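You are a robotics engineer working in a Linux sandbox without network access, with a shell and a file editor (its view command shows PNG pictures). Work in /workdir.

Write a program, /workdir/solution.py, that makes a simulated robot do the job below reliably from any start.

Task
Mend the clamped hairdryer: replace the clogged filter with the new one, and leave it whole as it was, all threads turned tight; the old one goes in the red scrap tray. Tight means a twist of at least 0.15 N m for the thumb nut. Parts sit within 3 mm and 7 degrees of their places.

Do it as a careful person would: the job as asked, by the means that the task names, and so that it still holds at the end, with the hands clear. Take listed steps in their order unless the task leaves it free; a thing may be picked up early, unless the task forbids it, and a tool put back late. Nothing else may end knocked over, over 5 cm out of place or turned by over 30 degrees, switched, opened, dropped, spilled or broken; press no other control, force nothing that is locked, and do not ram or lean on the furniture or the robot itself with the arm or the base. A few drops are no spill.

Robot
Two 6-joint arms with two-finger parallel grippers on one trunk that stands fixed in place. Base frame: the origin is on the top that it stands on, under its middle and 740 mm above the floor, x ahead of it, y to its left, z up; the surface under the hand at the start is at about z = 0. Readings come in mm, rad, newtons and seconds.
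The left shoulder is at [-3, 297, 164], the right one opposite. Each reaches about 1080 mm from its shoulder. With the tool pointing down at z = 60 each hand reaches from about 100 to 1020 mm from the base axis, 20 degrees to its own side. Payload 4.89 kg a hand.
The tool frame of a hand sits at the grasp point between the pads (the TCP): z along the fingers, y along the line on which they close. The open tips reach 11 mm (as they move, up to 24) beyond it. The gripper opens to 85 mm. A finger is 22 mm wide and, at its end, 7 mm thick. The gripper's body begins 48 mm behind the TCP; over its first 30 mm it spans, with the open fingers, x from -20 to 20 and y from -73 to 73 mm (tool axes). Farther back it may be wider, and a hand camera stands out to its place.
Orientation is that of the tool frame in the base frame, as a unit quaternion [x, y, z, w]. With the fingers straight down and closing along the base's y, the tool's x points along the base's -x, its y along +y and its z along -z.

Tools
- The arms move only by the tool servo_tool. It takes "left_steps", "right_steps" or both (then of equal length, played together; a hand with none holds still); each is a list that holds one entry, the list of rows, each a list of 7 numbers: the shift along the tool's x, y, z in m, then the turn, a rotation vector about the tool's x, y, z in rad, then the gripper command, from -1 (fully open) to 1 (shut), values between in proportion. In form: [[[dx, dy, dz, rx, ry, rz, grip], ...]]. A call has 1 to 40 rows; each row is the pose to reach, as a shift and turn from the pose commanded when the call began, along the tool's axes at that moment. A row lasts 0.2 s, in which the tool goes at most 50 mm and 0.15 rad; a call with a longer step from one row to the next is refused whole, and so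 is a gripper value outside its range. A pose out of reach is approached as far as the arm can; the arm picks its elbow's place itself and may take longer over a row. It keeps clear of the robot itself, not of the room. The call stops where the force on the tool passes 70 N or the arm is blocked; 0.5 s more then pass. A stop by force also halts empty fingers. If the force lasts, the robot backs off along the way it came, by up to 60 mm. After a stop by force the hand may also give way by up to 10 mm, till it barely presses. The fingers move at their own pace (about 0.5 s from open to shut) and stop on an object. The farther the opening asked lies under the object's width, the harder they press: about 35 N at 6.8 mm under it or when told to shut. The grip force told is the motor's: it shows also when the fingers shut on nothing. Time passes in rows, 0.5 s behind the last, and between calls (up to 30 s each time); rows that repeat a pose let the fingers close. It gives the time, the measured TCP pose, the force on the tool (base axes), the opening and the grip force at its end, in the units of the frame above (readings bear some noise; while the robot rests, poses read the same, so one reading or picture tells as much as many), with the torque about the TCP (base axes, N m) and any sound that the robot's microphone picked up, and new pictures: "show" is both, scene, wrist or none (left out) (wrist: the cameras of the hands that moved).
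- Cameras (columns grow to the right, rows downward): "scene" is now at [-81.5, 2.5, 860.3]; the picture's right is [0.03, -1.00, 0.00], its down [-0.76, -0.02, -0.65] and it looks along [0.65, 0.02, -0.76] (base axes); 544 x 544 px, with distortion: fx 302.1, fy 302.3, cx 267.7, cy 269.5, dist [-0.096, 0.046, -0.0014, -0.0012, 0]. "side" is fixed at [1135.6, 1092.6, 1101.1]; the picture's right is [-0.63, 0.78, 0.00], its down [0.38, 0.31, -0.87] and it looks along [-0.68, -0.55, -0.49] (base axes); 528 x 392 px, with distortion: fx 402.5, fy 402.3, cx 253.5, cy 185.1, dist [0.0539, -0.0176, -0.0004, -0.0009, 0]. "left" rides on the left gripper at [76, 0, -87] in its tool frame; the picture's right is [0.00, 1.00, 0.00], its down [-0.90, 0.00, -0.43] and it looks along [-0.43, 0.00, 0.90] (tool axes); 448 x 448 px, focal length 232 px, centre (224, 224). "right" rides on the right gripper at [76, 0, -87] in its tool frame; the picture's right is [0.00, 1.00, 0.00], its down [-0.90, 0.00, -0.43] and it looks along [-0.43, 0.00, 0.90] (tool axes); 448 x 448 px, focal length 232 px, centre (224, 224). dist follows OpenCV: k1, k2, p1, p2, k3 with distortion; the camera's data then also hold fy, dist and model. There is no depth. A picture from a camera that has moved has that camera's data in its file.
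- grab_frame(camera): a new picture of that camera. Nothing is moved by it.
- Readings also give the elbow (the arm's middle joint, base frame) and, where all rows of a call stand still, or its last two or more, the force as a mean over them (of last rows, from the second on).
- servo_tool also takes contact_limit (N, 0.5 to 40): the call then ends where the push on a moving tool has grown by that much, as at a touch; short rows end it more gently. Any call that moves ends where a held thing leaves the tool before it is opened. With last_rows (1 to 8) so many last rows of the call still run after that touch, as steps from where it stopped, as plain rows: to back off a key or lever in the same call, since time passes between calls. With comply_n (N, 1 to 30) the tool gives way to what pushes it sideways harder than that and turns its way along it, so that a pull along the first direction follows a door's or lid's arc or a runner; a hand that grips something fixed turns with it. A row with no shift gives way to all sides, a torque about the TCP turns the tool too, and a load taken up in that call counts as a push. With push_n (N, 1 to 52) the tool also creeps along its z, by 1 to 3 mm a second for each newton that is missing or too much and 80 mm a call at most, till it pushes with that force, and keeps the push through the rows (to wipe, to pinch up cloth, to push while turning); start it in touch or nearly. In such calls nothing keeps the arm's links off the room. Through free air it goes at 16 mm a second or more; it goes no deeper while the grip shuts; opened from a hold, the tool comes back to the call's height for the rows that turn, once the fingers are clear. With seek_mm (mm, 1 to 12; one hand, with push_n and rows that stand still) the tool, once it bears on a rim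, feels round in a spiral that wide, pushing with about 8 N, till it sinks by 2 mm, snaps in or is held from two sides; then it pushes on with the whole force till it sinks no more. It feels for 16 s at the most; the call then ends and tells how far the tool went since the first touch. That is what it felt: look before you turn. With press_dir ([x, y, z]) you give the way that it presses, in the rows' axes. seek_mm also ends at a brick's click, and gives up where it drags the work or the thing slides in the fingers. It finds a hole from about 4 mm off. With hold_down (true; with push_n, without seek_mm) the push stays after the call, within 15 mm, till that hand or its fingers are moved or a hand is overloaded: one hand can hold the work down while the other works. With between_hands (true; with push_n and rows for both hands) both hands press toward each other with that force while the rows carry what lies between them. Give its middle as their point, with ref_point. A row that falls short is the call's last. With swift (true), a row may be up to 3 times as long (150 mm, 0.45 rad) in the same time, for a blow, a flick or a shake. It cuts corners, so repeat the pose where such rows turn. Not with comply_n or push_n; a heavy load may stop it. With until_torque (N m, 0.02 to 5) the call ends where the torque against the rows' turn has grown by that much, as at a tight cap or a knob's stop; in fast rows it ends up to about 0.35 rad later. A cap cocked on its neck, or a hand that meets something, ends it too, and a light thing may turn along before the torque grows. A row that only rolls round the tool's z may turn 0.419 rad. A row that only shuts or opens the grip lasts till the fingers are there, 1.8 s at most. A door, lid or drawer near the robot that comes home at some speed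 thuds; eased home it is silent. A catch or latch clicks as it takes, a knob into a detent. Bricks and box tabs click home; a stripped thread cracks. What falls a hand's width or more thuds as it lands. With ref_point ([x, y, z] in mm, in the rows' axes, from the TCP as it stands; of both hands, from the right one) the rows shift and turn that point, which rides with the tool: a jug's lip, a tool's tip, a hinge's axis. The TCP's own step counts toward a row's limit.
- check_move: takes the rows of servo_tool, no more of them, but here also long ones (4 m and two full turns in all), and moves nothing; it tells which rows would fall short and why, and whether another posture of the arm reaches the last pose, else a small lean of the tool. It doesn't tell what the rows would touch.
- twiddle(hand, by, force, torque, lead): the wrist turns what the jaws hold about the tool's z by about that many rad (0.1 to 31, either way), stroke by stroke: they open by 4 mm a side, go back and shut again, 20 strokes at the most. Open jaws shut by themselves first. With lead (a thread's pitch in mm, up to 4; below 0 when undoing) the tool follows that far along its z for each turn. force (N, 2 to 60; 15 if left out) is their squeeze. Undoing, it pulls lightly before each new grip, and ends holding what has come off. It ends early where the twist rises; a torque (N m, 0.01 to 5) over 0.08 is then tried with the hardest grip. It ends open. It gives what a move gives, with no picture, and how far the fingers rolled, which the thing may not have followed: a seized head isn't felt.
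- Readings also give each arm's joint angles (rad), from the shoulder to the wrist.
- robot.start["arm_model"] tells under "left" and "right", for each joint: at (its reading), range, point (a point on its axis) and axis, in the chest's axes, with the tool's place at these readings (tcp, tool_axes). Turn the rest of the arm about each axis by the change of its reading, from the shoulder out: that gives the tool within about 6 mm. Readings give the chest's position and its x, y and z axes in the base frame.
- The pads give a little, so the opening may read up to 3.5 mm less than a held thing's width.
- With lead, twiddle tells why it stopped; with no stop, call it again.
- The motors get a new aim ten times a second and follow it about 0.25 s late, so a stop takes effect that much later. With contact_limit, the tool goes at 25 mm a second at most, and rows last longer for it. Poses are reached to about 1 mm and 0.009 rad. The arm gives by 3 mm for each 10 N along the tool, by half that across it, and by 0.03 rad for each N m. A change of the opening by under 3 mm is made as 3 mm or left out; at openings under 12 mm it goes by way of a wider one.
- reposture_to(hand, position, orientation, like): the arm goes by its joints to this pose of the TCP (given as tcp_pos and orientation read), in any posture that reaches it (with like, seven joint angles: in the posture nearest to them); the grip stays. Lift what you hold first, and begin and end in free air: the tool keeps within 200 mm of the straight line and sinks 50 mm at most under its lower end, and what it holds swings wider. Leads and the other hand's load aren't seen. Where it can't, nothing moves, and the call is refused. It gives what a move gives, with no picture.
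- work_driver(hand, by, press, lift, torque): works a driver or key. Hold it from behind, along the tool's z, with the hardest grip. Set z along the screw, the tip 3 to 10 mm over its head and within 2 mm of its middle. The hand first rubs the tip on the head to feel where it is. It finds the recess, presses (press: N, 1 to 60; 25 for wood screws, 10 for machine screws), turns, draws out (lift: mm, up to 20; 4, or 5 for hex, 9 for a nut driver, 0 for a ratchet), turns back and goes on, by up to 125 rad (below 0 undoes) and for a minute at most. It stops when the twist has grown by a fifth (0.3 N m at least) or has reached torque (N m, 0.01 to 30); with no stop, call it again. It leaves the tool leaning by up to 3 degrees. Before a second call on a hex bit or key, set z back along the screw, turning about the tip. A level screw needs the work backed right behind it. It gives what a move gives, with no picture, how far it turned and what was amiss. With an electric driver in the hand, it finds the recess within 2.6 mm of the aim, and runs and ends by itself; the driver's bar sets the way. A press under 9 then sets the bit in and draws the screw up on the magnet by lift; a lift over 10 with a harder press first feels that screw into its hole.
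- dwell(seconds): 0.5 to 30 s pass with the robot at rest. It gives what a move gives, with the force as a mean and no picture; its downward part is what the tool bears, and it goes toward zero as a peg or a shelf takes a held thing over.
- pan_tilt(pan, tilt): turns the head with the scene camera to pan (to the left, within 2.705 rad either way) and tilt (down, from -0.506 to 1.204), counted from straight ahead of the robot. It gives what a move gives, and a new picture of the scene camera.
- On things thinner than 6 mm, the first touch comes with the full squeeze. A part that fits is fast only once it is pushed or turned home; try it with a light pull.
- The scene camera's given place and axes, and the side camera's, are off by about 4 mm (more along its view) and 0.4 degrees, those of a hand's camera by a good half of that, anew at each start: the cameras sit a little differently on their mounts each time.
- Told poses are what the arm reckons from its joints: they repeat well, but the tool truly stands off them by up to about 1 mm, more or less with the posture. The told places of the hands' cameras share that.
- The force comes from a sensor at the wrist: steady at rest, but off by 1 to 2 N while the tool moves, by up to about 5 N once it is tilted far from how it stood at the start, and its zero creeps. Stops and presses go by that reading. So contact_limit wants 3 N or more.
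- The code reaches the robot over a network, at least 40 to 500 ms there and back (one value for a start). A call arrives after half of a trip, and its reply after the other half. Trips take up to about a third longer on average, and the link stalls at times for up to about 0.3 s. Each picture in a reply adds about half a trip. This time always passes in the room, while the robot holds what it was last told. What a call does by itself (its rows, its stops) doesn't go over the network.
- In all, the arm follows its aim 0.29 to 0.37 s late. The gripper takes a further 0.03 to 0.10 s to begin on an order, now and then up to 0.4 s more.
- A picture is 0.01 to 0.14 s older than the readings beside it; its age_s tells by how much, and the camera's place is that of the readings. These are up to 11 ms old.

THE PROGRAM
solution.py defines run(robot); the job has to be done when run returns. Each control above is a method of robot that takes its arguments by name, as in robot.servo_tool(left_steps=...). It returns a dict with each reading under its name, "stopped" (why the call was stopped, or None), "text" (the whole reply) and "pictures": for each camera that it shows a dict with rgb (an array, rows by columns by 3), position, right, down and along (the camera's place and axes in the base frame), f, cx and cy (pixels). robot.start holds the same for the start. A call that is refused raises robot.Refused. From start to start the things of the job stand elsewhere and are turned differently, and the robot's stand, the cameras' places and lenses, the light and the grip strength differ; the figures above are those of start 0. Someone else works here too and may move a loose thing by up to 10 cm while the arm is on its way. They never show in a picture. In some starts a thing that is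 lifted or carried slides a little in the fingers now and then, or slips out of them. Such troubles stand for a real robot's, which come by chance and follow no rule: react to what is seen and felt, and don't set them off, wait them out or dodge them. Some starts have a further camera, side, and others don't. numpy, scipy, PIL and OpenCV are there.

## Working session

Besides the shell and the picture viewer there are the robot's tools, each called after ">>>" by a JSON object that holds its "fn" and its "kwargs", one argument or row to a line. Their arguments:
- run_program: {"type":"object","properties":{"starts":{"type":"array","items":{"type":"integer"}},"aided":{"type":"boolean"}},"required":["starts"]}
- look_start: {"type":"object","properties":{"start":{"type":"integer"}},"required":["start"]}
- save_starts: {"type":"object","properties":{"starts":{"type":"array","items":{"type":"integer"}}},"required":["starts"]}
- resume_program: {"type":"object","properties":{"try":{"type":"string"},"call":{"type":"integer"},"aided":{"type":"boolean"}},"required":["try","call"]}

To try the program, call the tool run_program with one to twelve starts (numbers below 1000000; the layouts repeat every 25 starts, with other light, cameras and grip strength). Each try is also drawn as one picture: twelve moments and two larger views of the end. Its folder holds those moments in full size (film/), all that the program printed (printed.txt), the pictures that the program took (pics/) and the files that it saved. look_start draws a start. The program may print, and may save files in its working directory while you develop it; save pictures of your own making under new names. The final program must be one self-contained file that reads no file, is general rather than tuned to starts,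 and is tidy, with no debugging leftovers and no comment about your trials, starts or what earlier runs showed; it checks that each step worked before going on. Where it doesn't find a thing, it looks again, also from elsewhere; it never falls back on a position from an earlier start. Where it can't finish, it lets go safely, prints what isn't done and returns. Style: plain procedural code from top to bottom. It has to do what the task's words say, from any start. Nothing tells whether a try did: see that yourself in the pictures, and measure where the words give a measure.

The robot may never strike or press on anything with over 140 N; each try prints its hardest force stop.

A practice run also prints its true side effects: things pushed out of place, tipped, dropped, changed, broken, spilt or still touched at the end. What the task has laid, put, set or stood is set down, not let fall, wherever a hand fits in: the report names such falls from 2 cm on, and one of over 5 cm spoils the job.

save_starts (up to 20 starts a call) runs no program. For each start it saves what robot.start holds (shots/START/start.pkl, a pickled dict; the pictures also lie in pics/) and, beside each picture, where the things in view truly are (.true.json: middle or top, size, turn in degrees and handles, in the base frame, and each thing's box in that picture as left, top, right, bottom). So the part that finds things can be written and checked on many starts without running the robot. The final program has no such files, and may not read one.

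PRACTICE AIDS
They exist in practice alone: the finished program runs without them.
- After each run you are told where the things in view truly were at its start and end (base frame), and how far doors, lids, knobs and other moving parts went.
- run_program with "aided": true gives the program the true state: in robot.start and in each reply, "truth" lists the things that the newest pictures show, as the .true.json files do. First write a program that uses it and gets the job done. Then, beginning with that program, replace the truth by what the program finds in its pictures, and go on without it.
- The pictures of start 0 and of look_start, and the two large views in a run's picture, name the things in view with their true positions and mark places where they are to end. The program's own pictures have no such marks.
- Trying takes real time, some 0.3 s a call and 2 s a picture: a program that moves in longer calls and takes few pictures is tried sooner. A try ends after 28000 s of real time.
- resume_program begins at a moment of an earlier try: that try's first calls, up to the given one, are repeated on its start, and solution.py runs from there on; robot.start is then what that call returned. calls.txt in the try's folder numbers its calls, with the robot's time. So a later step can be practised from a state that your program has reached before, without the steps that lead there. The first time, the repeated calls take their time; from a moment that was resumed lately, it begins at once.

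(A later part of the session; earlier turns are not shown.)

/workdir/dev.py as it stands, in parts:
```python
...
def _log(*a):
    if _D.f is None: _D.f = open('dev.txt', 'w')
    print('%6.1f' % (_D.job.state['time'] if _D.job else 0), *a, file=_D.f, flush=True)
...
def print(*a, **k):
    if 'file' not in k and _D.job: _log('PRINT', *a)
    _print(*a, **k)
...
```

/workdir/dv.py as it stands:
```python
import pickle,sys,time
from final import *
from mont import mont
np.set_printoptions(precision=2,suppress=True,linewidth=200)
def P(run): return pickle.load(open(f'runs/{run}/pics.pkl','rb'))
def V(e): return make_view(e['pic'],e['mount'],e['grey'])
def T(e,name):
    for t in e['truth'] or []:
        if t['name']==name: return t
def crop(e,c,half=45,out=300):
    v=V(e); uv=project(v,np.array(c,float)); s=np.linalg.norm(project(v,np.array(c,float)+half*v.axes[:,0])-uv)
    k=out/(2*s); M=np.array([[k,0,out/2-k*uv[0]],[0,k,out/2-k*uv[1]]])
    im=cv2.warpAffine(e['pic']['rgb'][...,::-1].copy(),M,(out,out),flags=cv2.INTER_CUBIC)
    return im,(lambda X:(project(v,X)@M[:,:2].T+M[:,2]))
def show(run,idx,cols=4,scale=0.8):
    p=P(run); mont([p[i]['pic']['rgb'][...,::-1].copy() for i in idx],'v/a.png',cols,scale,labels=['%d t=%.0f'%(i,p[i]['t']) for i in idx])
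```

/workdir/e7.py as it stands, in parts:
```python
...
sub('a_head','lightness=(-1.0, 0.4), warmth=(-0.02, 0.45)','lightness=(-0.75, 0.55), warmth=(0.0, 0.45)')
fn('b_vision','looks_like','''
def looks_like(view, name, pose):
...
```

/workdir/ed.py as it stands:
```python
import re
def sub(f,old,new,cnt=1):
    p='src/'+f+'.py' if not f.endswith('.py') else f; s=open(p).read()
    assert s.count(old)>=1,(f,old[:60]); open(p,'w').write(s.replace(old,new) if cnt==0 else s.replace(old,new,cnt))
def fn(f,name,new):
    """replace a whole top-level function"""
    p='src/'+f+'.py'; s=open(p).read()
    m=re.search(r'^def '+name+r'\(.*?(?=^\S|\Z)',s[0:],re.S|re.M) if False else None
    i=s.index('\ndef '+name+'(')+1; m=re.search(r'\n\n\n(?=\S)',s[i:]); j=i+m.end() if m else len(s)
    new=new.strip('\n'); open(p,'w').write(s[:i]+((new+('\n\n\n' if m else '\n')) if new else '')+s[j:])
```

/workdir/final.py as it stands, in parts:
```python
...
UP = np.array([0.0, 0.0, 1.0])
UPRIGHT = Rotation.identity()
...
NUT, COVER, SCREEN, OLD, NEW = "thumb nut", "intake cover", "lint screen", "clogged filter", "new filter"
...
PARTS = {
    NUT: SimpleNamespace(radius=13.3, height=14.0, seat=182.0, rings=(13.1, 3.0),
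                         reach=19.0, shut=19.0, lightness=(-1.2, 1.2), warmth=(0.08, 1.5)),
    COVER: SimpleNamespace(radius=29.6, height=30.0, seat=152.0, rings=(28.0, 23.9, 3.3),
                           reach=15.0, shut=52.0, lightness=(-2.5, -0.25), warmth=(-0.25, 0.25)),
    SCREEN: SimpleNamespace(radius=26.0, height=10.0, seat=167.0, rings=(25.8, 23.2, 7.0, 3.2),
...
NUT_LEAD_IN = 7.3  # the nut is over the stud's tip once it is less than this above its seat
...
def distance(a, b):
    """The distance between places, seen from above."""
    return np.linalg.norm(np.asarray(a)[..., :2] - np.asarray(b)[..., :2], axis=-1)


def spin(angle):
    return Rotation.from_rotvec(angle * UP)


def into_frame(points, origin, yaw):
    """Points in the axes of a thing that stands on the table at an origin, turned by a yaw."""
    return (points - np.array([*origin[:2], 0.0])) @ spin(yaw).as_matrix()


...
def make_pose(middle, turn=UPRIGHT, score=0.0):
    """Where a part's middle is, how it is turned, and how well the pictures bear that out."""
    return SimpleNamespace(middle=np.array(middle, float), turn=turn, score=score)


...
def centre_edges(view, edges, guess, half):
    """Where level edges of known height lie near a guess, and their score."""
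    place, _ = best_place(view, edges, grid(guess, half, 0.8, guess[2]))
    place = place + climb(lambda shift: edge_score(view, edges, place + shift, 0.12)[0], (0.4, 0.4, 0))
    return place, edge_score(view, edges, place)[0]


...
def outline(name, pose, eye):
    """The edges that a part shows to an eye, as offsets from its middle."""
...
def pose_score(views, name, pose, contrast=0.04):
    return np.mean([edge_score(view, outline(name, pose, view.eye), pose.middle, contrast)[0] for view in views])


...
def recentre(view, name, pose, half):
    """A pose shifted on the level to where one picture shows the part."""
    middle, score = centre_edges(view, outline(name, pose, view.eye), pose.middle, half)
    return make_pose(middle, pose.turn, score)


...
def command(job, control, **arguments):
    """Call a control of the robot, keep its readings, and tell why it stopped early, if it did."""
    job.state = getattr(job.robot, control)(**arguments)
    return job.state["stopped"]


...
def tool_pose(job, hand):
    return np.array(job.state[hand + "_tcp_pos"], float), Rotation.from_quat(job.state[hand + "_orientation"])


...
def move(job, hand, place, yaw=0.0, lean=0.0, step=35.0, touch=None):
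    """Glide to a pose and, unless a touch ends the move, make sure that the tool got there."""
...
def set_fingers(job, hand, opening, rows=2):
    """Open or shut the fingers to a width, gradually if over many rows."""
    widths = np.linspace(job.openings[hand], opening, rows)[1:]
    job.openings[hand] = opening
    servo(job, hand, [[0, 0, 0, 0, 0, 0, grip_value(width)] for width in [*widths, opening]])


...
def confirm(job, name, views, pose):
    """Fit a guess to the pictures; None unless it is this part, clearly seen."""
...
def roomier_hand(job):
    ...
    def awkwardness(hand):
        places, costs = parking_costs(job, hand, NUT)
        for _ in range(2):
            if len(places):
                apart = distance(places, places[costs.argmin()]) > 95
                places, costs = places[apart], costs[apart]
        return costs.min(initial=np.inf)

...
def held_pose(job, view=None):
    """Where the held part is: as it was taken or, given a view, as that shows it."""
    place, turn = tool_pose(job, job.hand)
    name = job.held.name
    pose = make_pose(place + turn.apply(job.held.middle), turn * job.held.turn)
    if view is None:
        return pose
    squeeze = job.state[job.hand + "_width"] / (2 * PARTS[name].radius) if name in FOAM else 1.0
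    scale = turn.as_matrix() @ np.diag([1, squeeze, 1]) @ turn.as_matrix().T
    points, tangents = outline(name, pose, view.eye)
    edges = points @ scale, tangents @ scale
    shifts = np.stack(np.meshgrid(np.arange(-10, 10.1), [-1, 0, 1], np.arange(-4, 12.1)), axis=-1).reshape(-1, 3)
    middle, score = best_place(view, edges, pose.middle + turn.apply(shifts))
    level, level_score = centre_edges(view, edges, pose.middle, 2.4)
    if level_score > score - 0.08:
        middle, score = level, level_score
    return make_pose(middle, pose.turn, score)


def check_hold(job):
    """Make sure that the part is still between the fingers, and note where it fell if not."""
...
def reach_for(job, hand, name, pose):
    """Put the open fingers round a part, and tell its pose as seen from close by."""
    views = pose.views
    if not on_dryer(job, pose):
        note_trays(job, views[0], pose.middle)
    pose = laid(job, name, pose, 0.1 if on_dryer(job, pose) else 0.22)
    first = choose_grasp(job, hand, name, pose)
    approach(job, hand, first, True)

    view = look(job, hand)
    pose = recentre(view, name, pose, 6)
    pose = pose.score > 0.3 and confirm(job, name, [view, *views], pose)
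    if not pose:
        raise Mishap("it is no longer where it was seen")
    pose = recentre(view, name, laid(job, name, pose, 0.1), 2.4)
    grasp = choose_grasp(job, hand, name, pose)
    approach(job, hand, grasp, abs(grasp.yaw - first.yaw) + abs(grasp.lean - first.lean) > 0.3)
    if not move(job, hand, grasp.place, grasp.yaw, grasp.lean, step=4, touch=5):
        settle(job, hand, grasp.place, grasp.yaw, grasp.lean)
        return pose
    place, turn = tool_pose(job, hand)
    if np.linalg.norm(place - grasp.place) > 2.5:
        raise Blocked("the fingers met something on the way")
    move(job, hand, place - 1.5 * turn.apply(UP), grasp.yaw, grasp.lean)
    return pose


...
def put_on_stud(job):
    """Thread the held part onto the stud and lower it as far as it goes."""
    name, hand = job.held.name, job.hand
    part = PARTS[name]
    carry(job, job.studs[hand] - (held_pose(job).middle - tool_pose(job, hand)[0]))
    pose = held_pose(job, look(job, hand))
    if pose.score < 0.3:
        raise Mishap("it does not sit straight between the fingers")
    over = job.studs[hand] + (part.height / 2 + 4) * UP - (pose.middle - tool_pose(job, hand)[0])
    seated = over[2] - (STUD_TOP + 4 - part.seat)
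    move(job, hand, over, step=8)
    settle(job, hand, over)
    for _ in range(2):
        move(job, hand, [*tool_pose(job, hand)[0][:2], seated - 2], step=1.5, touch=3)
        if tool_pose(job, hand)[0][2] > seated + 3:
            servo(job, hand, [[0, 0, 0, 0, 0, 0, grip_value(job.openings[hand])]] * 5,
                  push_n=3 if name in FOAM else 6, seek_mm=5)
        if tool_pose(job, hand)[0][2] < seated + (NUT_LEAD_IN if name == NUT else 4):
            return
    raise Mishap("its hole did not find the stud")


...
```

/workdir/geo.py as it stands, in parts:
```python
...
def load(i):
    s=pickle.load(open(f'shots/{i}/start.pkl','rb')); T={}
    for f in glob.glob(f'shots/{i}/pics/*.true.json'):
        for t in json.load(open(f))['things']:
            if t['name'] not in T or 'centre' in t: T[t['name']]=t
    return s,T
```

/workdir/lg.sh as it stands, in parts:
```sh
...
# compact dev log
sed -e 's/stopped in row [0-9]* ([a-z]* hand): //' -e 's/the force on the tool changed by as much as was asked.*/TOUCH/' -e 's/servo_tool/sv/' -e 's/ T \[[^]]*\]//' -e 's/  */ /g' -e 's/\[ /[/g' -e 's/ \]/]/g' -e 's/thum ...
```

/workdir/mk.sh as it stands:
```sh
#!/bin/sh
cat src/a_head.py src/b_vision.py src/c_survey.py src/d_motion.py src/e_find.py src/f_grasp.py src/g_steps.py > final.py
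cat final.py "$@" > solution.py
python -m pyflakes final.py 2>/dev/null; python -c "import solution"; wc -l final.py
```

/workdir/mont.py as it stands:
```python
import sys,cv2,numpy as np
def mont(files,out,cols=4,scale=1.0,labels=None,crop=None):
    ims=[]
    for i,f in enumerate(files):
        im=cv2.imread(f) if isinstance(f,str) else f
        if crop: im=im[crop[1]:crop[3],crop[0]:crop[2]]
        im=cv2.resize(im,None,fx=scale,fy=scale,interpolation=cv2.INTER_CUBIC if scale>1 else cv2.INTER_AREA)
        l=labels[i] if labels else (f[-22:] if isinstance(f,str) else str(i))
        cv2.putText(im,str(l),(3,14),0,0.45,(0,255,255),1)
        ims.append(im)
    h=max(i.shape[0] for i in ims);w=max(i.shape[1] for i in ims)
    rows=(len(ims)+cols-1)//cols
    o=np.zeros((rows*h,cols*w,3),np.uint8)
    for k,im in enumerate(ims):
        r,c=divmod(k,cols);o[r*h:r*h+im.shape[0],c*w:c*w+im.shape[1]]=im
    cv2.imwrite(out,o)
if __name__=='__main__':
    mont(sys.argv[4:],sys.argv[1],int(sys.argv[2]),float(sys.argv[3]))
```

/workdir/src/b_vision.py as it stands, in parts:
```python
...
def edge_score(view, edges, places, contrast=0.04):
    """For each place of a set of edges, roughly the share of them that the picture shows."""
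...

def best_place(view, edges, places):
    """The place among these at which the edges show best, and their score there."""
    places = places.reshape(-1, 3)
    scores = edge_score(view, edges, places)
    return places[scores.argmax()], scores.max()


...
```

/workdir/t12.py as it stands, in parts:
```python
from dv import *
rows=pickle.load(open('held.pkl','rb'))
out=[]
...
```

```bash
cd /workdir && python - <<'E'
from ed import *
fn('b_vision','best_place','''
def best_place(view, edges, places, contrast=0.04):
    """The place among these at which the edges show best, and their score there."""
    places = places.reshape(-1, 3)
    scores = edge_score(view, edges, places, contrast)
    return places[scores.argmax()], scores.max()
''') if 'def best_place' in open('src/b_vision.py').read() else fn('a_head','best_place','''
def best_place(view, edges, places, contrast=0.04):
    """The place among these at which the edges show best, and their score there."""
    places = places.reshape(-1, 3)
    scores = edge_score(view, edges, places, contrast)
    return places[scores.argmax()], scores.max()
''')
E
grep -n "def held_pose\|def put_on_stud\|def reach_for" src/*.py
for f in runs/01[0-9]*/dev.txt; do grep -B3 -A3 "slipped out" $f | grep "left the tool\|slipped\| held \|find" | sed "s|^|${f:5:-8} |" | sed -e 's/stopped in row [0-9]* ([a-z]* hand): //' -e 's/ T \[[^]]*\]//' -e 's/ F \[[^]]*\]//' -e 's/  */ /g' | cut -c1-130; done | head -120
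```

```text
src/g_steps.py:5:def held_pose(job, view=None):
src/g_steps.py:66:def reach_for(job, hand, name, pose):
src/g_steps.py:199:def put_on_stud(job):
014_start1 438.2 held new filter pic 48 slide [-1.5 1.6 0. ] w 43.0 0.0 [ 503. -344.7 221.5] tilt 0.6 sc 0.09 ERR [ 8. 15.3 209.5]
014_start1 438.2 PRINT The new filter: it slipped out of the fingers. Trying again.
014_start1 440.9 find new filter pic 50 [ 495.7 -360.7 13. ] tilt 1.7 sc 0.85 ERR [ 0.7 -0.7 1. ] ttilt 0
014_start1 508.8 servo_tool left [377.7 302.8 163.7] w 43.8 0.1 the held thing left the tool; the commanded pose is now the 
014_start1 508.8 PRINT The lint screen: it slipped out of the fingers. Trying again.
014_start1 512.6 find lint screen pic 62 [377.8 303.5 4.9] tilt 2.2 sc 0.91 ERR [ 0.8 0.5 -0.1] ttilt 0
015_start25 507.7 servo_tool left [657.2 447.3 237.5] w 48.7 0.0 the held thing left the tool; the commanded pose is now the 
015_start25 507.7 PRINT The intake cover: it slipped out of the fingers. Trying again.
015_start25 511.1 find intake cover pic 64 [622.3 554.6 14.8] tilt 1.7 sc 0.60
015_start31 268.6 servo_tool right [532. -48.8 238.5] w 19.0 0.2 the held thing left the tool; the commanded pose is now the
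015_start31 268.6 PRINT The thumb nut: it slipped out of the fingers. Trying again.
015_start31 276.3 find thumb nut pic 26 [532.3 -48.4 194.5] tilt 1.1 sc 0.80
015_start32 606.3 servo_tool right [ 404.7 -182.8 54.6] w 18.9 0.1 the held thing left the tool; the commanded pose is now the
015_start32 606.3 PRINT The thumb nut: it slipped out of the fingers. Trying again.
015_start32 611.3 find thumb nut pic 74 [ 402.9 -182.5 6.5] tilt 2.0 sc 0.94
015_start34 276.8 servo_tool left [657.3 405.6 66. ] w 19.2 0.1 the held thing left the tool; the commanded pose is now the 
015_start34 276.8 PRINT The thumb nut: it slipped out of the fingers. Trying again.
015_start34 282.7 find thumb nut pic 26 [656.9 405.4 6.7] tilt 3.9 sc 0.95
015_start34 290.6 find intake cover pic 28 [642.1 -69.3 166.5] tilt 0.8 sc 0.59
015_start34 421.3 held new filter pic 49 slide [ 0.1 -0. 0. ] w 43.5 2.6 [ 554.2 -304.8 221.4] tilt 0.0 sc 0.86
015_start34 424.2 servo_tool right [696.5 -69.7 237.9] w 42.8 0.1 the held thing left the tool; the commanded pose is now th
015_start34 424.2 held new filter pic 50 slide [ 1.7 -0.8 0. ] w 42.8 0.1 [697.7 -70.5 220.7] tilt 0.0 sc 0.10
015_start34 424.2 PRINT The new filter: it slipped out of the fingers. Trying again.
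016_start10 547.1 PRINT The new filter: its hole did not find the stud. Trying again.
016_start10 549.5 held new filter pic 57 slide [-0.9 -1.5 0. ] w 43.2 0.1 [ 545.6 -149.5 207.8] tilt 0.2 sc 0.12 ERR [-2.4 0.5 47.
016_start10 549.5 PRINT While letting go: it slipped out of the fingers.
016_start10 554.4 find new filter pic 59 [ 547.9 -150.6 160.5] tilt 2.3 sc 0.74 ERR [-0.1 -0.6 0.5] ttilt 0
016_start10 562.0 find lint screen pic 61 [616.2 360.5 5.5] tilt 2.6 sc 0.86 ERR [-0.8 0.5 0.5] ttilt 0
017_start3 445.6 held new filter pic 55 slide [-0. 0.1 0. ] w 43.3 2.3 [ 444.3 -134.8 60.6] tilt 0.0 sc 0.86 ERR [-0.7 0.2 0.6] tt
017_start3 445.6 PRINT The new filter: it slipped out of the fingers.
017_start6 481.2 held new filter pic 55 slide [-10. 0.1 -10. ] w 42.7 0.2 [523.8 -49.2 198.5] tilt 0.5 sc 0.20 ERR [ 2.8 134.8 190
017_start6 481.2 held new filter pic 56 slide [ 8. -0. 3.] w 42.7 0.2 [541.8 -49.3 211.5] tilt 0.5 sc 0.20 ERR [ 20.8 134.7 203.5]
017_start6 481.2 PRINT While letting go: it slipped out of the fingers.
017_start6 491.1 find new filter pic 59 [ 521.9 -184.6 7.3] tilt 0.7 sc 0.91 ERR [ 0.9 -0.6 -0.7] ttilt 0
017_start6 1037.5 PRINT The thumb nut: it slipped out of the fingers.
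018_start1 860.6 servo_tool left [455.3 -8.9 77.8] w 18.9 0.1 the held thing left the tool; the commanded pose is now the 
018_start1 860.6 PRINT The thumb nut: it slipped out of the fingers.
018_start1 864.8 find thumb nut pic 102 [449. -22. 5.9] tilt 2.8 sc 0.95
018_start6 1459.1 servo_tool right [ 425.2 -176.7 77.3] w 19.2 0.1 the held thing left the tool; the commanded pose is now the
018_start6 1459.1 PRINT The thumb nut: it slipped out of the fingers.
018_start6 1464.0 find thumb nut pic 167 [ 420.5 -182.2 7. ] tilt 2.0 sc 0.93 ERR [-0.5 -0.2 -0. ] ttilt 180
019_start1 1050.9 servo_tool left [429. -45.5 68.7] w 18.9 0.1 the held thing left the tool; the commanded pose is now the 
019_start1 1050.9 PRINT The thumb nut: it slipped out of the fingers.
019_start1 1056.3 find thumb nut pic 137 [425.5 -41.7 4. ] tilt 1.5 sc 0.94
019_start6 1105.8 servo_tool right [ 426.2 -176.8 66.5] w 19.2 0.1 the held thing left the tool; the commanded pose is now the
019_start6 1105.8 PRINT The thumb nut: it slipped out of the fingers.
019_start6 1111.6 find thumb nut pic 122 [ 425.7 -177.8 7.1] tilt 1.6 sc 0.93 ERR [0.7 0.2 0.1] ttilt 180
019_start6 1356.8 servo_tool right [ 426.6 -177.1 61.5] w 18.9 0.0 the held thing left the tool; the commanded pose is now the
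019_start6 1356.8 PRINT The thumb nut: it slipped out of the fingers.
019_start6 1362.9 find thumb nut pic 157 [ 427.2 -177.9 5.7] tilt 1.9 sc 0.94 ERR [ 0.2 -0.9 -1.3] ttilt 180
019_start6 1491.8 servo_tool right [ 426.7 -176.4 60.1] w 19.6 0.0 the held thing left the tool; the commanded pose is now the
019_start6 1491.8 PRINT The thumb nut: it slipped out of the fingers.
019_start6 1497.7 find thumb nut pic 177 [ 418.7 -174.8 3.6] tilt 1.5 sc 0.93
```

```bash
cd /workdir && python - <<'E'
from ed import *
sub('g_steps','''    shifts = np.stack(np.meshgrid(np.arange(-10, 10.1), [-1, 0, 1], np.arange(-4, 12.1)), axis=-1).reshape(-1, 3)
    middle, score = best_place(view, edges, pose.middle + turn.apply(shifts))
    level, level_score = centre_edges(view, edges, pose.middle, 2.4)
    if level_score > score - 0.08:
        middle, score = level, level_score
    return make_pose(middle, pose.turn, score)
''','''    (middle, score), (aside, aside_score) = (
        best_place(view, edges, pose.middle + turn.apply(shifts.reshape(3, -1).T), 0.12)
        for shifts in (np.mgrid[0:1, -1.5:1.6:0.25, -12:12.1:0.5], np.mgrid[-8:8.1:0.5, -1:1.1, -8:8.1]))
    middle = aside if aside_score > score + 0.12 else middle
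    return make_pose(middle, pose.turn, edge_score(view, edges, middle)[0])
''')
sub('g_steps','''    """Where the held part is: as it was taken or, given a view, as that shows it."""''',
'''    """Where the held part is: as it was taken or, given a view, as it has slid along the fingers or across them."""''')
sub('g_steps','''    pose = recentre(view, name, pose, 6)
    pose = pose.score > 0.3 and confirm(job, name, [view, *views], pose)
    if not pose:
''','''    pose = confirm(job, name, [view, *views], recentre(view, name, pose, 6))
    if not pose or pose_score([view], name, pose) < 0.3:
''')
sub('g_steps','''    for _ in range(2):
        move(job, hand, [*tool_pose(job, hand)[0][:2], seated - 2], step=1.5, touch=3)
''','''    heights = [over[2]]
    while len(heights) < 3 or heights[-1] < heights[-2] - 2:
        move(job, hand, [*tool_pose(job, hand)[0][:2], seated - 2], step=1.5, touch=3)
''')
sub('g_steps','''        if tool_pose(job, hand)[0][2] < seated + (NUT_LEAD_IN if name == NUT else 4):
''','''        heights.append(tool_pose(job, hand)[0][2])
        if heights[-1] < seated + (NUT_LEAD_IN if name == NUT else 4):
''')
E
./mk.sh && cat > t13.py <<'E'
from dv import *
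import final
rows=pickle.load(open('held.pkl','rb')); E=[]
for run,name,k,e,nom,tru,est in rows:
    turn=Rotation.from_quat(e['ori']); tcp=np.array(e['tcp'])
    if abs(turn.apply(UP)[2])<0.99: continue
    v=V(e); t=UPRIGHT
    if name==COVER: t=max((spin(j*np.pi/64) for j in range(8)),key=lambda t:edge_score(v,outline(name,make_pose(est,t),v.eye),est)[0])
    h=e['cam']; job=SimpleNamespace(hand=h,state={h+'_tcp_pos':tcp,h+'_orientation':e['ori'],h+'_width':e['w']},held=SimpleNamespace(name=name,middle=turn.inv().apply(nom-tcp),turn=turn.inv()*t))
    p=held_pose(job,v); E.append([*(p.middle-tru),p.score])
    if np.linalg.norm(E[-1][:3])>2 or p.score<0.5: print(run,name,k,np.array(E[-1]))
E=np.array(E); print(E.mean(0),E.std(0))
E
python t13.py
```

```text
1404 final.py
014_start2 new filter 48 [-1.8   0.65  1.8   0.79]
014_start2 new filter 49 [-1.8   0.45  2.1   0.81]
016_start10 clogged filter 44 [ 0.19 -0.1   0.2   0.49]
016_start6 clogged filter 44 [ 0.6   0.15 -0.7   0.4 ]
017_start2 new filter 64 [-0.08  1.51  1.9   0.44]
[0.13 0.08 0.37 0.77] [0.58 0.51 0.58 0.09]
```

```bash
cd /workdir && cat > stage2.py <<'E'


# ======== staged drops (aided tries only): let a part go high up near the dryer to exercise the recovery
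_S2 = SimpleNamespace(done=set(), rng=None)
_move2 = move
def move(job, hand, place, yaw=0.0, lean=0.0, **k):
    if job.held and job.robot.start.get('truth') and hand == job.hand:
        if _S2.rng is None: _S2.rng = np.random.default_rng(int(abs(job.robot.start['pictures']['scene']['f']) * 1000) + _SEED)
        here = tool_pose(job, hand)[0]; place = np.array(place, float)
        if here[2] > 190 and place[2] > 190 and distance(here, place) > 40:
            key = (job.held.name, distance(here, job.axis) < distance(place, job.axis))
            if key not in _S2.done:
                _S2.done.add(key)
                if _S2.rng.random() < 0.4:
                    way = np.linspace(here, place, 100); want = _S2.rng.uniform(3, 75)
                    at = way[abs(distance(way, job.axis) - want).argmin()]
                    _move2(job, hand, at, yaw, lean, **k)
                    name = job.held.name
                    set_fingers(job, hand, 2 * PARTS[name].radius + 6); command(job, 'dwell', seconds=0.6)
                    set_fingers(job, hand, PARTS[name].shut)
                    _log('STAGE drop', name, 'off' if key[1] else 'on', 'at', into_frame(at, job.axis, job.handle))
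                    check_hold(job)
    return _move2(job, hand, place, yaw, lean, **k)
_SEED = 0
E
./mk.sh dev.py stage2.py
```

```text
1404 final.py
```

>>> {"fn": "run_program", "kwargs": {
  "starts": [0,1,2,3,5,6,7,8,9,10],
  "aided": true
}}

```text
start 0: the program ran to its end; ended at 1546 s after 688 calls; force stops 0; side effects: none; picture: runs/020_start0/film.png
truly, at the start (base frame, mm): clamped hairdryer middle [579.0, -32.0, 95.0], turned 31.0 degrees; new filter middle [588.0, -280.0, 12.0], turned -76.0 degrees; lint screen middle [555.0, -61.0, 172.0], turned 31.0 degrees; intake cover middle [555.0, -61.0, 167.0], turned 31.0 degrees; thumb nut middle [555.0, -61.0, 189.0], turned 31.0 degrees; red scrap tray top [614.0, 231.0, 5.0], turned 67.0 degrees; dryer leaflet middle [311.0, -5.0, 133.0], turned 91.0 degrees
truly, at the end (base frame, mm): clamped hairdryer middle [579.0, -33.0, 95.0], turned 31.0 degrees; new filter middle [555.0, -61.0, 160.0], turned -75.0 degrees; lint screen middle [555.0, -62.0, 172.0], turned 31.0 degrees; intake cover middle [555.0, -61.0, 167.0], turned -138.0 degrees; thumb nut middle [555.0, -61.0, 189.0], turned -3.0 degrees; clogged filter middle [612.0, 229.0, 12.0], turned 31.0 degrees; red scrap tray top [614.0, 231.0, 5.0], turned 67.0 degrees; spares tray middle [563.0, -272.0, 6.0], turned 102.0 degrees; red scrap tray middle [614.0, 231.0, 11.0], turned 67.0 degrees
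The intake cover: it slipped out of the fingers.
The intake cover: it slipped out of the fingers.
The thumb nut: it slipped out of the fingers.
The hairdryer is mended.
pics 146 real 1692 cpu 138 sim 1546

start 1: the program ran to its end; ended at 1123 s after 525 calls; force stops 0; side effects: none; picture: runs/020_start1/film.png
truly, at the start (base frame, mm): clamped hairdryer middle [584.0, -142.0, 95.0], turned 65.0 degrees; new filter middle [505.0, -346.0, 12.0], turned -20.0 degrees; lint screen middle [580.0, -179.0, 172.0], turned 65.0 degrees; intake cover middle [580.0, -179.0, 167.0], turned 65.0 degrees; thumb nut middle [580.0, -179.0, 189.0], turned 65.0 degrees; red scrap tray top [545.0, 151.0, 5.0], turned 79.0 degrees; spares tray middle [508.0, -390.0, 6.0], turned 70.0 degrees; red scrap tray middle [545.0, 151.0, 11.0], turned 79.0 degrees; dryer leaflet middle [226.0, -67.0, 133.0], turned 99.0 degrees
truly, at the end (base frame, mm): clamped hairdryer middle [584.0, -143.0, 95.0], turned 65.0 degrees; new filter middle [580.0, -179.0, 160.0], turned 142.0 degrees; lint screen middle [580.0, -179.0, 172.0], turned -158.0 degrees; intake cover middle [579.0, -180.0, 167.0], turned 56.0 degrees; thumb nut middle [580.0, -179.0, 189.0], turned 94.0 degrees; clogged filter middle [549.0, 146.0, 12.0], turned 66.0 degrees; red scrap tray top [550.0, 143.0, 5.0], turned 79.0 degrees; spares tray middle [508.0, -390.0, 6.0], turned 70.0 degrees; red scrap tray middle [550.0, 143.0, 11.0], turned 79.0 degrees
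truly, parts that move: pink aftercare box lid turns from 90 (shut) to 0 (open) degrees: 0 at the start, 0 to 0 on the way, 0 at the end; pink aftercare box lid flap turns from 90 (shut) to 0 (open) degrees: 0 at the start, 0 to 0 on the way, 0 at the end
The new filter: it slipped out of the fingers.
The lint screen: it slipped out of the fingers.
The lint screen: the fingers met something on the way.
The lint screen: the fingers met something on the way.
The lint screen: the fingers met something on the way.
The lint screen: the fingers met something on the way.
The lint screen: the fingers met something on the way.
The hairdryer is mended.
pics 125 real 1249 cpu 65 sim 1123

start 2: the program ran to its end; ended at 583 s after 273 calls; force stops 0; side effects: dry worn was dropped, not set down; picture: runs/020_start2/film.png
truly, at the start (base frame, mm): clamped hairdryer middle [565.0, 48.0, 95.0], turned 50.0 degrees; new filter middle [551.0, -260.0, 12.0], turned -75.0 degrees; lint screen middle [551.0, 13.0, 172.0], turned 50.0 degrees; intake cover middle [551.0, 13.0, 167.0], turned 50.0 degrees; thumb nut middle [551.0, 13.0, 189.0], turned 50.0 degrees; red scrap tray top [478.0, 299.0, 5.0], turned 99.0 degrees; spares tray middle [547.0, -301.0, 6.0], turned 94.0 degrees; red scrap tray middle [478.0, 299.0, 11.0], turned 99.0 degrees
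truly, at the end (base frame, mm): clamped hairdryer middle [564.0, 48.0, 95.0], turned 50.0 degrees; new filter middle [551.0, -260.0, 12.0], turned -75.0 degrees; lint screen middle [594.0, -466.0, 5.0], turned 50.0 degrees; intake cover middle [590.0, -135.0, 15.0], turned 50.0 degrees; thumb nut middle [441.0, -129.0, 7.0], turned 45.0 degrees; clogged filter middle [551.0, 103.0, 36.0], turned -44.0 degrees; red scrap tray top [478.0, 299.0, 5.0], turned 99.0 degrees; spares tray middle [547.0, -301.0, 6.0], turned 94.0 degrees; red scrap tray middle [478.0, 299.0, 11.0], turned 99.0 degrees
truly, parts that move: pink aftercare box lid flap turns from 90 (shut) to 0 (open) degrees: 0 at the start, 0 to 0 on the way, 0 at the end; pink aftercare box lid turns from 90 (shut) to 0 (open) degrees: 0 at the start, 0 to 0 on the way, 0 at the end; pink aftercare box back wall turns from 90 (shut) to 0 (open) degrees: -0 at the start, -0 to -0 on the way, -0 at the end
The clogged filter: it slipped out of the fingers.
The clogged filter: it is no longer where it was seen.
The clogged filter: the hand has no room to take it where it lies.
The clogged filter: the hand has no room to take it where it lies.
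The clogged filter: the hand has no room to take it where it lies.
The clogged filter: the hand has no room to take it where it lies.
The clogged filter: the hand has no room to take it where it lies.
The clogged filter: the hand has no room to take it where it lies.
The clogged filter: the hand has no room to take it where it lies.
Stopped: the clogged filter would not go where it belongs.
Not done: put the clogged filter in the scrap tray; fit the new filter; refit the lint screen; refit the intake cover; screw the thumb nut tight; see that the clogged filter is still in the scrap tray.
pics 87 real 733 cpu 66 sim 583

start 3: the program ran to its end; ended at 2624 s after 1389 calls; force stops 0; side effects: none; picture: runs/020_start3/film.png
truly, at the start (base frame, mm): clamped hairdryer middle [420.0, 84.0, 95.0], turned 77.0 degrees; new filter middle [467.0, -148.0, 12.0], turned -102.0 degrees; lint screen middle [424.0, 47.0, 172.0], turned 77.0 degrees; intake cover middle [424.0, 47.0, 167.0], turned 77.0 degrees; thumb nut middle [424.0, 47.0, 189.0], turned 77.0 degrees; red scrap tray top [478.0, 348.0, 5.0], turned 69.0 degrees; spares tray middle [492.0, -147.0, 6.0], turned 69.0 degrees; red scrap tray middle [478.0, 348.0, 11.0], turned 69.0 degrees
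truly, at the end (base frame, mm): 
The intake cover: it slipped out of the fingers.
The lint screen: it slipped out of the fingers.
The new filter: it slipped out of the fingers.
The lint screen: the hand has no room to take it where it lies.
The lint screen: the hand has no room to take it where it lies.
The lint screen: the hand has no room to take it where it lies.
The lint screen: it is no longer where it was seen.
The lint screen: it is no longer where it was seen.
The lint screen: the fingers met something on the way.
The lint screen: the right hand did not reach its aim.
Stopped: the intake cover would not go where it belongs.
Not done: refit the intake cover; screw the thumb nut tight; see that the clogged filter is still in the scrap tray.
pics 302 real 2511 cpu 442 sim 2624

start 5: the program ran to its end; ended at 1165 s after 541 calls; force stops 0; side effects: none; picture: runs/020_start5/film.png
truly, at the start (base frame, mm): clamped hairdryer middle [613.0, 69.0, 95.0], turned 57.0 degrees; new filter middle [532.0, -276.0, 12.0], turned 73.0 degrees; lint screen middle [604.0, 33.0, 172.0], turned 57.0 degrees; intake cover middle [604.0, 33.0, 167.0], turned 57.0 degrees; thumb nut middle [604.0, 33.0, 189.0], turned 57.0 degrees; red scrap tray top [588.0, 277.0, 5.0], turned 91.0 degrees; red scrap tray middle [588.0, 277.0, 11.0], turned 91.0 degrees; spares tray middle [567.0, -285.0, 6.0], turned 91.0 degrees; dryer leaflet middle [301.0, 26.0, 133.0], turned 101.0 degrees
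truly, at the end (base frame, mm): clamped hairdryer middle [613.0, 68.0, 95.0], turned 57.0 degrees; new filter middle [604.0, 32.0, 160.0], turned -75.0 degrees; intake cover middle [603.0, 31.0, 167.0], turned 55.0 degrees; thumb nut middle [603.0, 32.0, 189.0], turned -117.0 degrees; clogged filter middle [587.0, 278.0, 12.0], turned 56.0 degrees; red scrap tray top [588.0, 277.0, 5.0], turned 91.0 degrees; red scrap tray middle [588.0, 277.0, 11.0], turned 91.0 degrees; spares tray middle [567.0, -285.0, 6.0], turned 91.0 degrees
The thumb nut: it slipped out of the fingers.
The new filter: it slipped out of the fingers.
The lint screen: it slipped out of the fingers.
The thumb nut: the fingers met something on the way.
The thumb nut: the fingers met something on the way.
The hairdryer is mended.
pics 130 real 1291 cpu 66 sim 1165

start 6: the program ran to its end; ended at 1254 s after 582 calls; force stops 0; side effects: none; picture: runs/020_start6/film.png
truly, at the start (base frame, mm): clamped hairdryer middle [504.0, -25.0, 95.0], turned 122.0 degrees; new filter middle [509.0, -329.0, 12.0], turned 140.0 degrees; lint screen middle [532.0, -49.0, 172.0], turned 122.0 degrees; intake cover middle [532.0, -49.0, 167.0], turned 122.0 degrees; thumb nut middle [532.0, -49.0, 189.0], turned 122.0 degrees; red scrap tray top [501.0, 200.0, 5.0], turned 88.0 degrees; spares tray middle [548.0, -309.0, 6.0], turned 92.0 degrees; red scrap tray middle [501.0, 200.0, 11.0], turned 88.0 degrees
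truly, at the end (base frame, mm): clamped hairdryer middle [504.0, -25.0, 95.0], turned 122.0 degrees; new filter middle [532.0, -49.0, 160.0], turned 106.0 degrees; lint screen middle [532.0, -49.0, 172.0], turned 122.0 degrees; intake cover middle [532.0, -49.0, 167.0], turned 170.0 degrees; thumb nut middle [532.0, -49.0, 189.0], turned 109.0 degrees; clogged filter middle [500.0, 201.0, 12.0], turned 124.0 degrees; red scrap tray top [501.0, 200.0, 5.0], turned 88.0 degrees; spares tray middle [548.0, -309.0, 6.0], turned 92.0 degrees; red scrap tray middle [501.0, 200.0, 11.0], turned 88.0 degrees
truly, parts that move: pink aftercare box inner wall turns from 90 (shut) to 0 (open) degrees: 0 at the start, 0 to 0 on the way, 0 at the end
The new filter: it slipped out of the fingers.
The new filter: the fingers met something on the way.
The new filter: it slipped out of the fingers.
The intake cover: it slipped out of the fingers.
The hairdryer is mended.
pics 131 real 1384 cpu 86 sim 1254

start 7: the program ran to its end; ended at 1136 s after 536 calls; force stops 0; side effects: none; picture: runs/020_start7/film.png
truly, at the start (base frame, mm): clamped hairdryer middle [514.0, -11.0, 95.0], turned 87.0 degrees; new filter middle [489.0, -305.0, 12.0], turned 92.0 degrees; lint screen middle [524.0, -46.0, 172.0], turned 87.0 degrees; intake cover middle [524.0, -46.0, 167.0], turned 87.0 degrees; thumb nut middle [524.0, -46.0, 189.0], turned 87.0 degrees; red scrap tray top [451.0, 208.0, 5.0], turned 92.0 degrees; red scrap tray middle [451.0, 208.0, 11.0], turned 92.0 degrees; spares tray middle [520.0, -304.0, 6.0], turned 103.0 degrees
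truly, at the end (base frame, mm): clamped hairdryer middle [514.0, -11.0, 95.0], turned 85.0 degrees; lint screen middle [522.0, -47.0, 172.0], turned 60.0 degrees; intake cover middle [523.0, -47.0, 167.0], turned 180.0 degrees; thumb nut middle [523.0, -47.0, 189.0], turned 137.0 degrees; clogged filter middle [449.0, 210.0, 12.0], turned 75.0 degrees; red scrap tray top [451.0, 208.0, 5.0], turned 92.0 degrees; spares tray middle [520.0, -304.0, 6.0], turned 103.0 degrees; red scrap tray middle [451.0, 208.0, 11.0], turned 92.0 degrees
truly, parts that move: pink aftercare box lid turns from 90 (shut) to 0 (open) degrees: 0 at the start, 0 to 0 on the way, 0 at the end; pink aftercare box lid flap turns from 90 (shut) to 0 (open) degrees: 0 at the start, 0 to 0 on the way, 0 at the end
The intake cover: it slipped out of the fingers.
The lint screen: it slipped out of the fingers.
The clogged filter: it slipped out of the fingers.
The clogged filter: it is no longer where it was seen.
The clogged filter: it slipped out of the fingers.
The clogged filter: it is no longer where it was seen.
The clogged filter: it is no longer where it was seen.
The clogged filter: it is no longer where it was seen.
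The clogged filter: the fingers met something on the way.
The clogged filter: it is no longer where it was seen.
The hairdryer is mended.
pics 139 real 1311 cpu 125 sim 1136

start 8: the program ran to its end; ended at 2037 s after 913 calls; force stops 0; side effects: none; picture: runs/020_start8/film.png
truly, at the start (base frame, mm): clamped hairdryer middle [528.0, -52.0, 95.0], turned 34.0 degrees; new filter middle [495.0, -234.0, 12.0], turned 158.0 degrees; lint screen middle [506.0, -81.0, 172.0], turned 34.0 degrees; intake cover middle [506.0, -81.0, 167.0], turned 34.0 degrees; thumb nut middle [506.0, -81.0, 189.0], turned 34.0 degrees; red scrap tray top [517.0, 282.0, 5.0], turned 97.0 degrees; spares tray middle [535.0, -277.0, 6.0], turned 85.0 degrees
truly, at the end (base frame, mm): clamped hairdryer middle [528.0, -52.0, 95.0], turned 34.0 degrees; new filter middle [506.0, -82.0, 159.0], turned -136.0 degrees; lint screen middle [506.0, -82.0, 172.0], turned 32.0 degrees; intake cover middle [486.0, -97.0, 177.0], turned 43.0 degrees; thumb nut middle [352.0, -345.0, 7.0], turned 14.0 degrees; clogged filter middle [515.0, 284.0, 12.0], turned 34.0 degrees; red scrap tray top [517.0, 282.0, 5.0], turned 97.0 degrees; red scrap tray middle [517.0, 282.0, 11.0], turned 97.0 degrees; spares tray middle [535.0, -277.0, 6.0], turned 85.0 degrees
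The new filter: it slipped out of the fingers.
The intake cover: it slipped out of the fingers.
The intake cover: the right hand did not reach its aim.
The intake cover: the right hand did not reach its aim.
The intake cover: the right hand did not reach its aim.
The intake cover: the left hand did not reach its aim.
The intake cover: the left hand did not reach its aim.
The intake cover: the right hand did not reach its aim.
The intake cover: the right hand did not reach its aim.
The intake cover: the left hand did not reach its aim.
Stopped: the intake cover would not go where it belongs.
Not done: refit the intake cover; screw the thumb nut tight; see that the clogged filter is still in the scrap tray.
pics 301 real 2110 cpu 536 sim 2037

start 9: the program ran to its end; ended at 1502 s after 656 calls; force stops 0; side effects: none; picture: runs/020_start9/film.png
truly, at the start (base frame, mm): clamped hairdryer middle [616.0, -42.0, 95.0], turned 114.0 degrees; new filter middle [554.0, -304.0, 12.0], turned -74.0 degrees; lint screen middle [641.0, -69.0, 172.0], turned 114.0 degrees; intake cover middle [641.0, -69.0, 167.0], turned 114.0 degrees; thumb nut middle [641.0, -69.0, 189.0], turned 114.0 degrees; red scrap tray top [592.0, 234.0, 5.0], turned 86.0 degrees; red scrap tray middle [592.0, 234.0, 11.0], turned 86.0 degrees; dryer leaflet middle [298.0, 15.0, 133.0], turned 100.0 degrees; spares tray middle [551.0, -289.0, 6.0], turned 105.0 degrees
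truly, at the end (base frame, mm): clamped hairdryer middle [617.0, -43.0, 95.0], turned 114.0 degrees; new filter middle [642.0, -70.0, 160.0], turned 18.0 degrees; lint screen middle [642.0, -70.0, 172.0], turned 113.0 degrees; intake cover middle [642.0, -70.0, 167.0], turned 125.0 degrees; thumb nut middle [642.0, -70.0, 189.0], turned 152.0 degrees; clogged filter middle [591.0, 236.0, 12.0], turned 114.0 degrees; red scrap tray top [592.0, 234.0, 5.0], turned 86.0 degrees; red scrap tray middle [592.0, 234.0, 11.0], turned 86.0 degrees; spares tray middle [551.0, -289.0, 6.0], turned 105.0 degrees
The new filter: it slipped out of the fingers.
The intake cover: it slipped out of the fingers.
The intake cover: the hand has no room to take it where it lies.
The intake cover: the hand has no room to take it where it lies.
The intake cover: the hand has no room to take it where it lies.
The hairdryer is mended.
pics 189 real 1802 cpu 289 sim 1502

start 10: the program ran to its end; ended at 1392 s after 660 calls; force stops 0; side effects: none; picture: runs/020_start10/film.png
truly, at the start (base frame, mm): clamped hairdryer middle [552.0, -114.0, 95.0], turned 65.0 degrees; new filter middle [545.0, -364.0, 12.0], turned 162.0 degrees; lint screen middle [548.0, -151.0, 172.0], turned 65.0 degrees; intake cover middle [548.0, -151.0, 167.0], turned 65.0 degrees; thumb nut middle [548.0, -151.0, 189.0], turned 65.0 degrees; red scrap tray top [494.0, 180.0, 5.0], turned 115.0 degrees; red scrap tray middle [494.0, 180.0, 11.0], turned 115.0 degrees; dryer leaflet middle [238.0, -70.0, 133.0], turned 91.0 degrees; spares tray middle [556.0, -397.0, 6.0], turned 72.0 degrees
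truly, at the end (base frame, mm): clamped hairdryer middle [552.0, -115.0, 95.0], turned 65.0 degrees; lint screen middle [548.0, -152.0, 172.0], turned 14.0 degrees; intake cover middle [548.0, -152.0, 167.0], turned 174.0 degrees; thumb nut middle [518.0, -113.0, 17.0], turned 109.0 degrees; clogged filter middle [495.0, 181.0, 12.0], turned 75.0 degrees; red scrap tray top [494.0, 180.0, 5.0], turned 115.0 degrees; spares tray middle [556.0, -397.0, 6.0], turned 72.0 degrees; red scrap tray middle [494.0, 180.0, 11.0], turned 115.0 degrees
truly, parts that move: pink aftercare box left side turns from 90 (shut) to 0 (open) degrees: -0 at the start, -0 to -0 on the way, -0 at the end; pink aftercare box front wall turns from 90 (shut) to 0 (open) degrees: -0 at the start, -0 to -0 on the way, -0 at the end; pink aftercare box inner wall turns from 90 (shut) to 0 (open) degrees: 0 at the start, 0 to 0 on the way, 0 at the end; pink aftercare box right side turns from 90 (shut) to 0 (open) degrees: -0 at the start, -0 to -0 on the way, -0 at the end
The thumb nut: it slipped out of the fingers.
The lint screen: it slipped out of the fingers.
The clogged filter: it slipped out of the fingers.
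The lint screen: the fingers met something on the way.
The lint screen: it slipped out of the fingers.
The intake cover: it slipped out of the fingers.
The intake cover: it is no longer where it was seen.
The thumb nut: the hand has no room to take it where it lies.
The thumb nut: the hand has no room to take it where it lies.
The thumb nut: the hand has no room to take it where it lies.
The thumb nut: the hand has no room to take it where it lies.
The thumb nut: the hand has no room to take it where it lies.
The thumb nut: the hand has no room to take it where it lies.
The thumb nut: the hand has no room to take it where it lies.
The thumb nut: the hand has no room to take it where it lies.
The thumb nut: the hand has no room to take it where it lies.
Stopped: the thumb nut would not go where it belongs.
Not done: screw the thumb nut tight; see that the clogged filter is still in the scrap tray.
pics 176 real 1403 cpu 143 sim 1392
```

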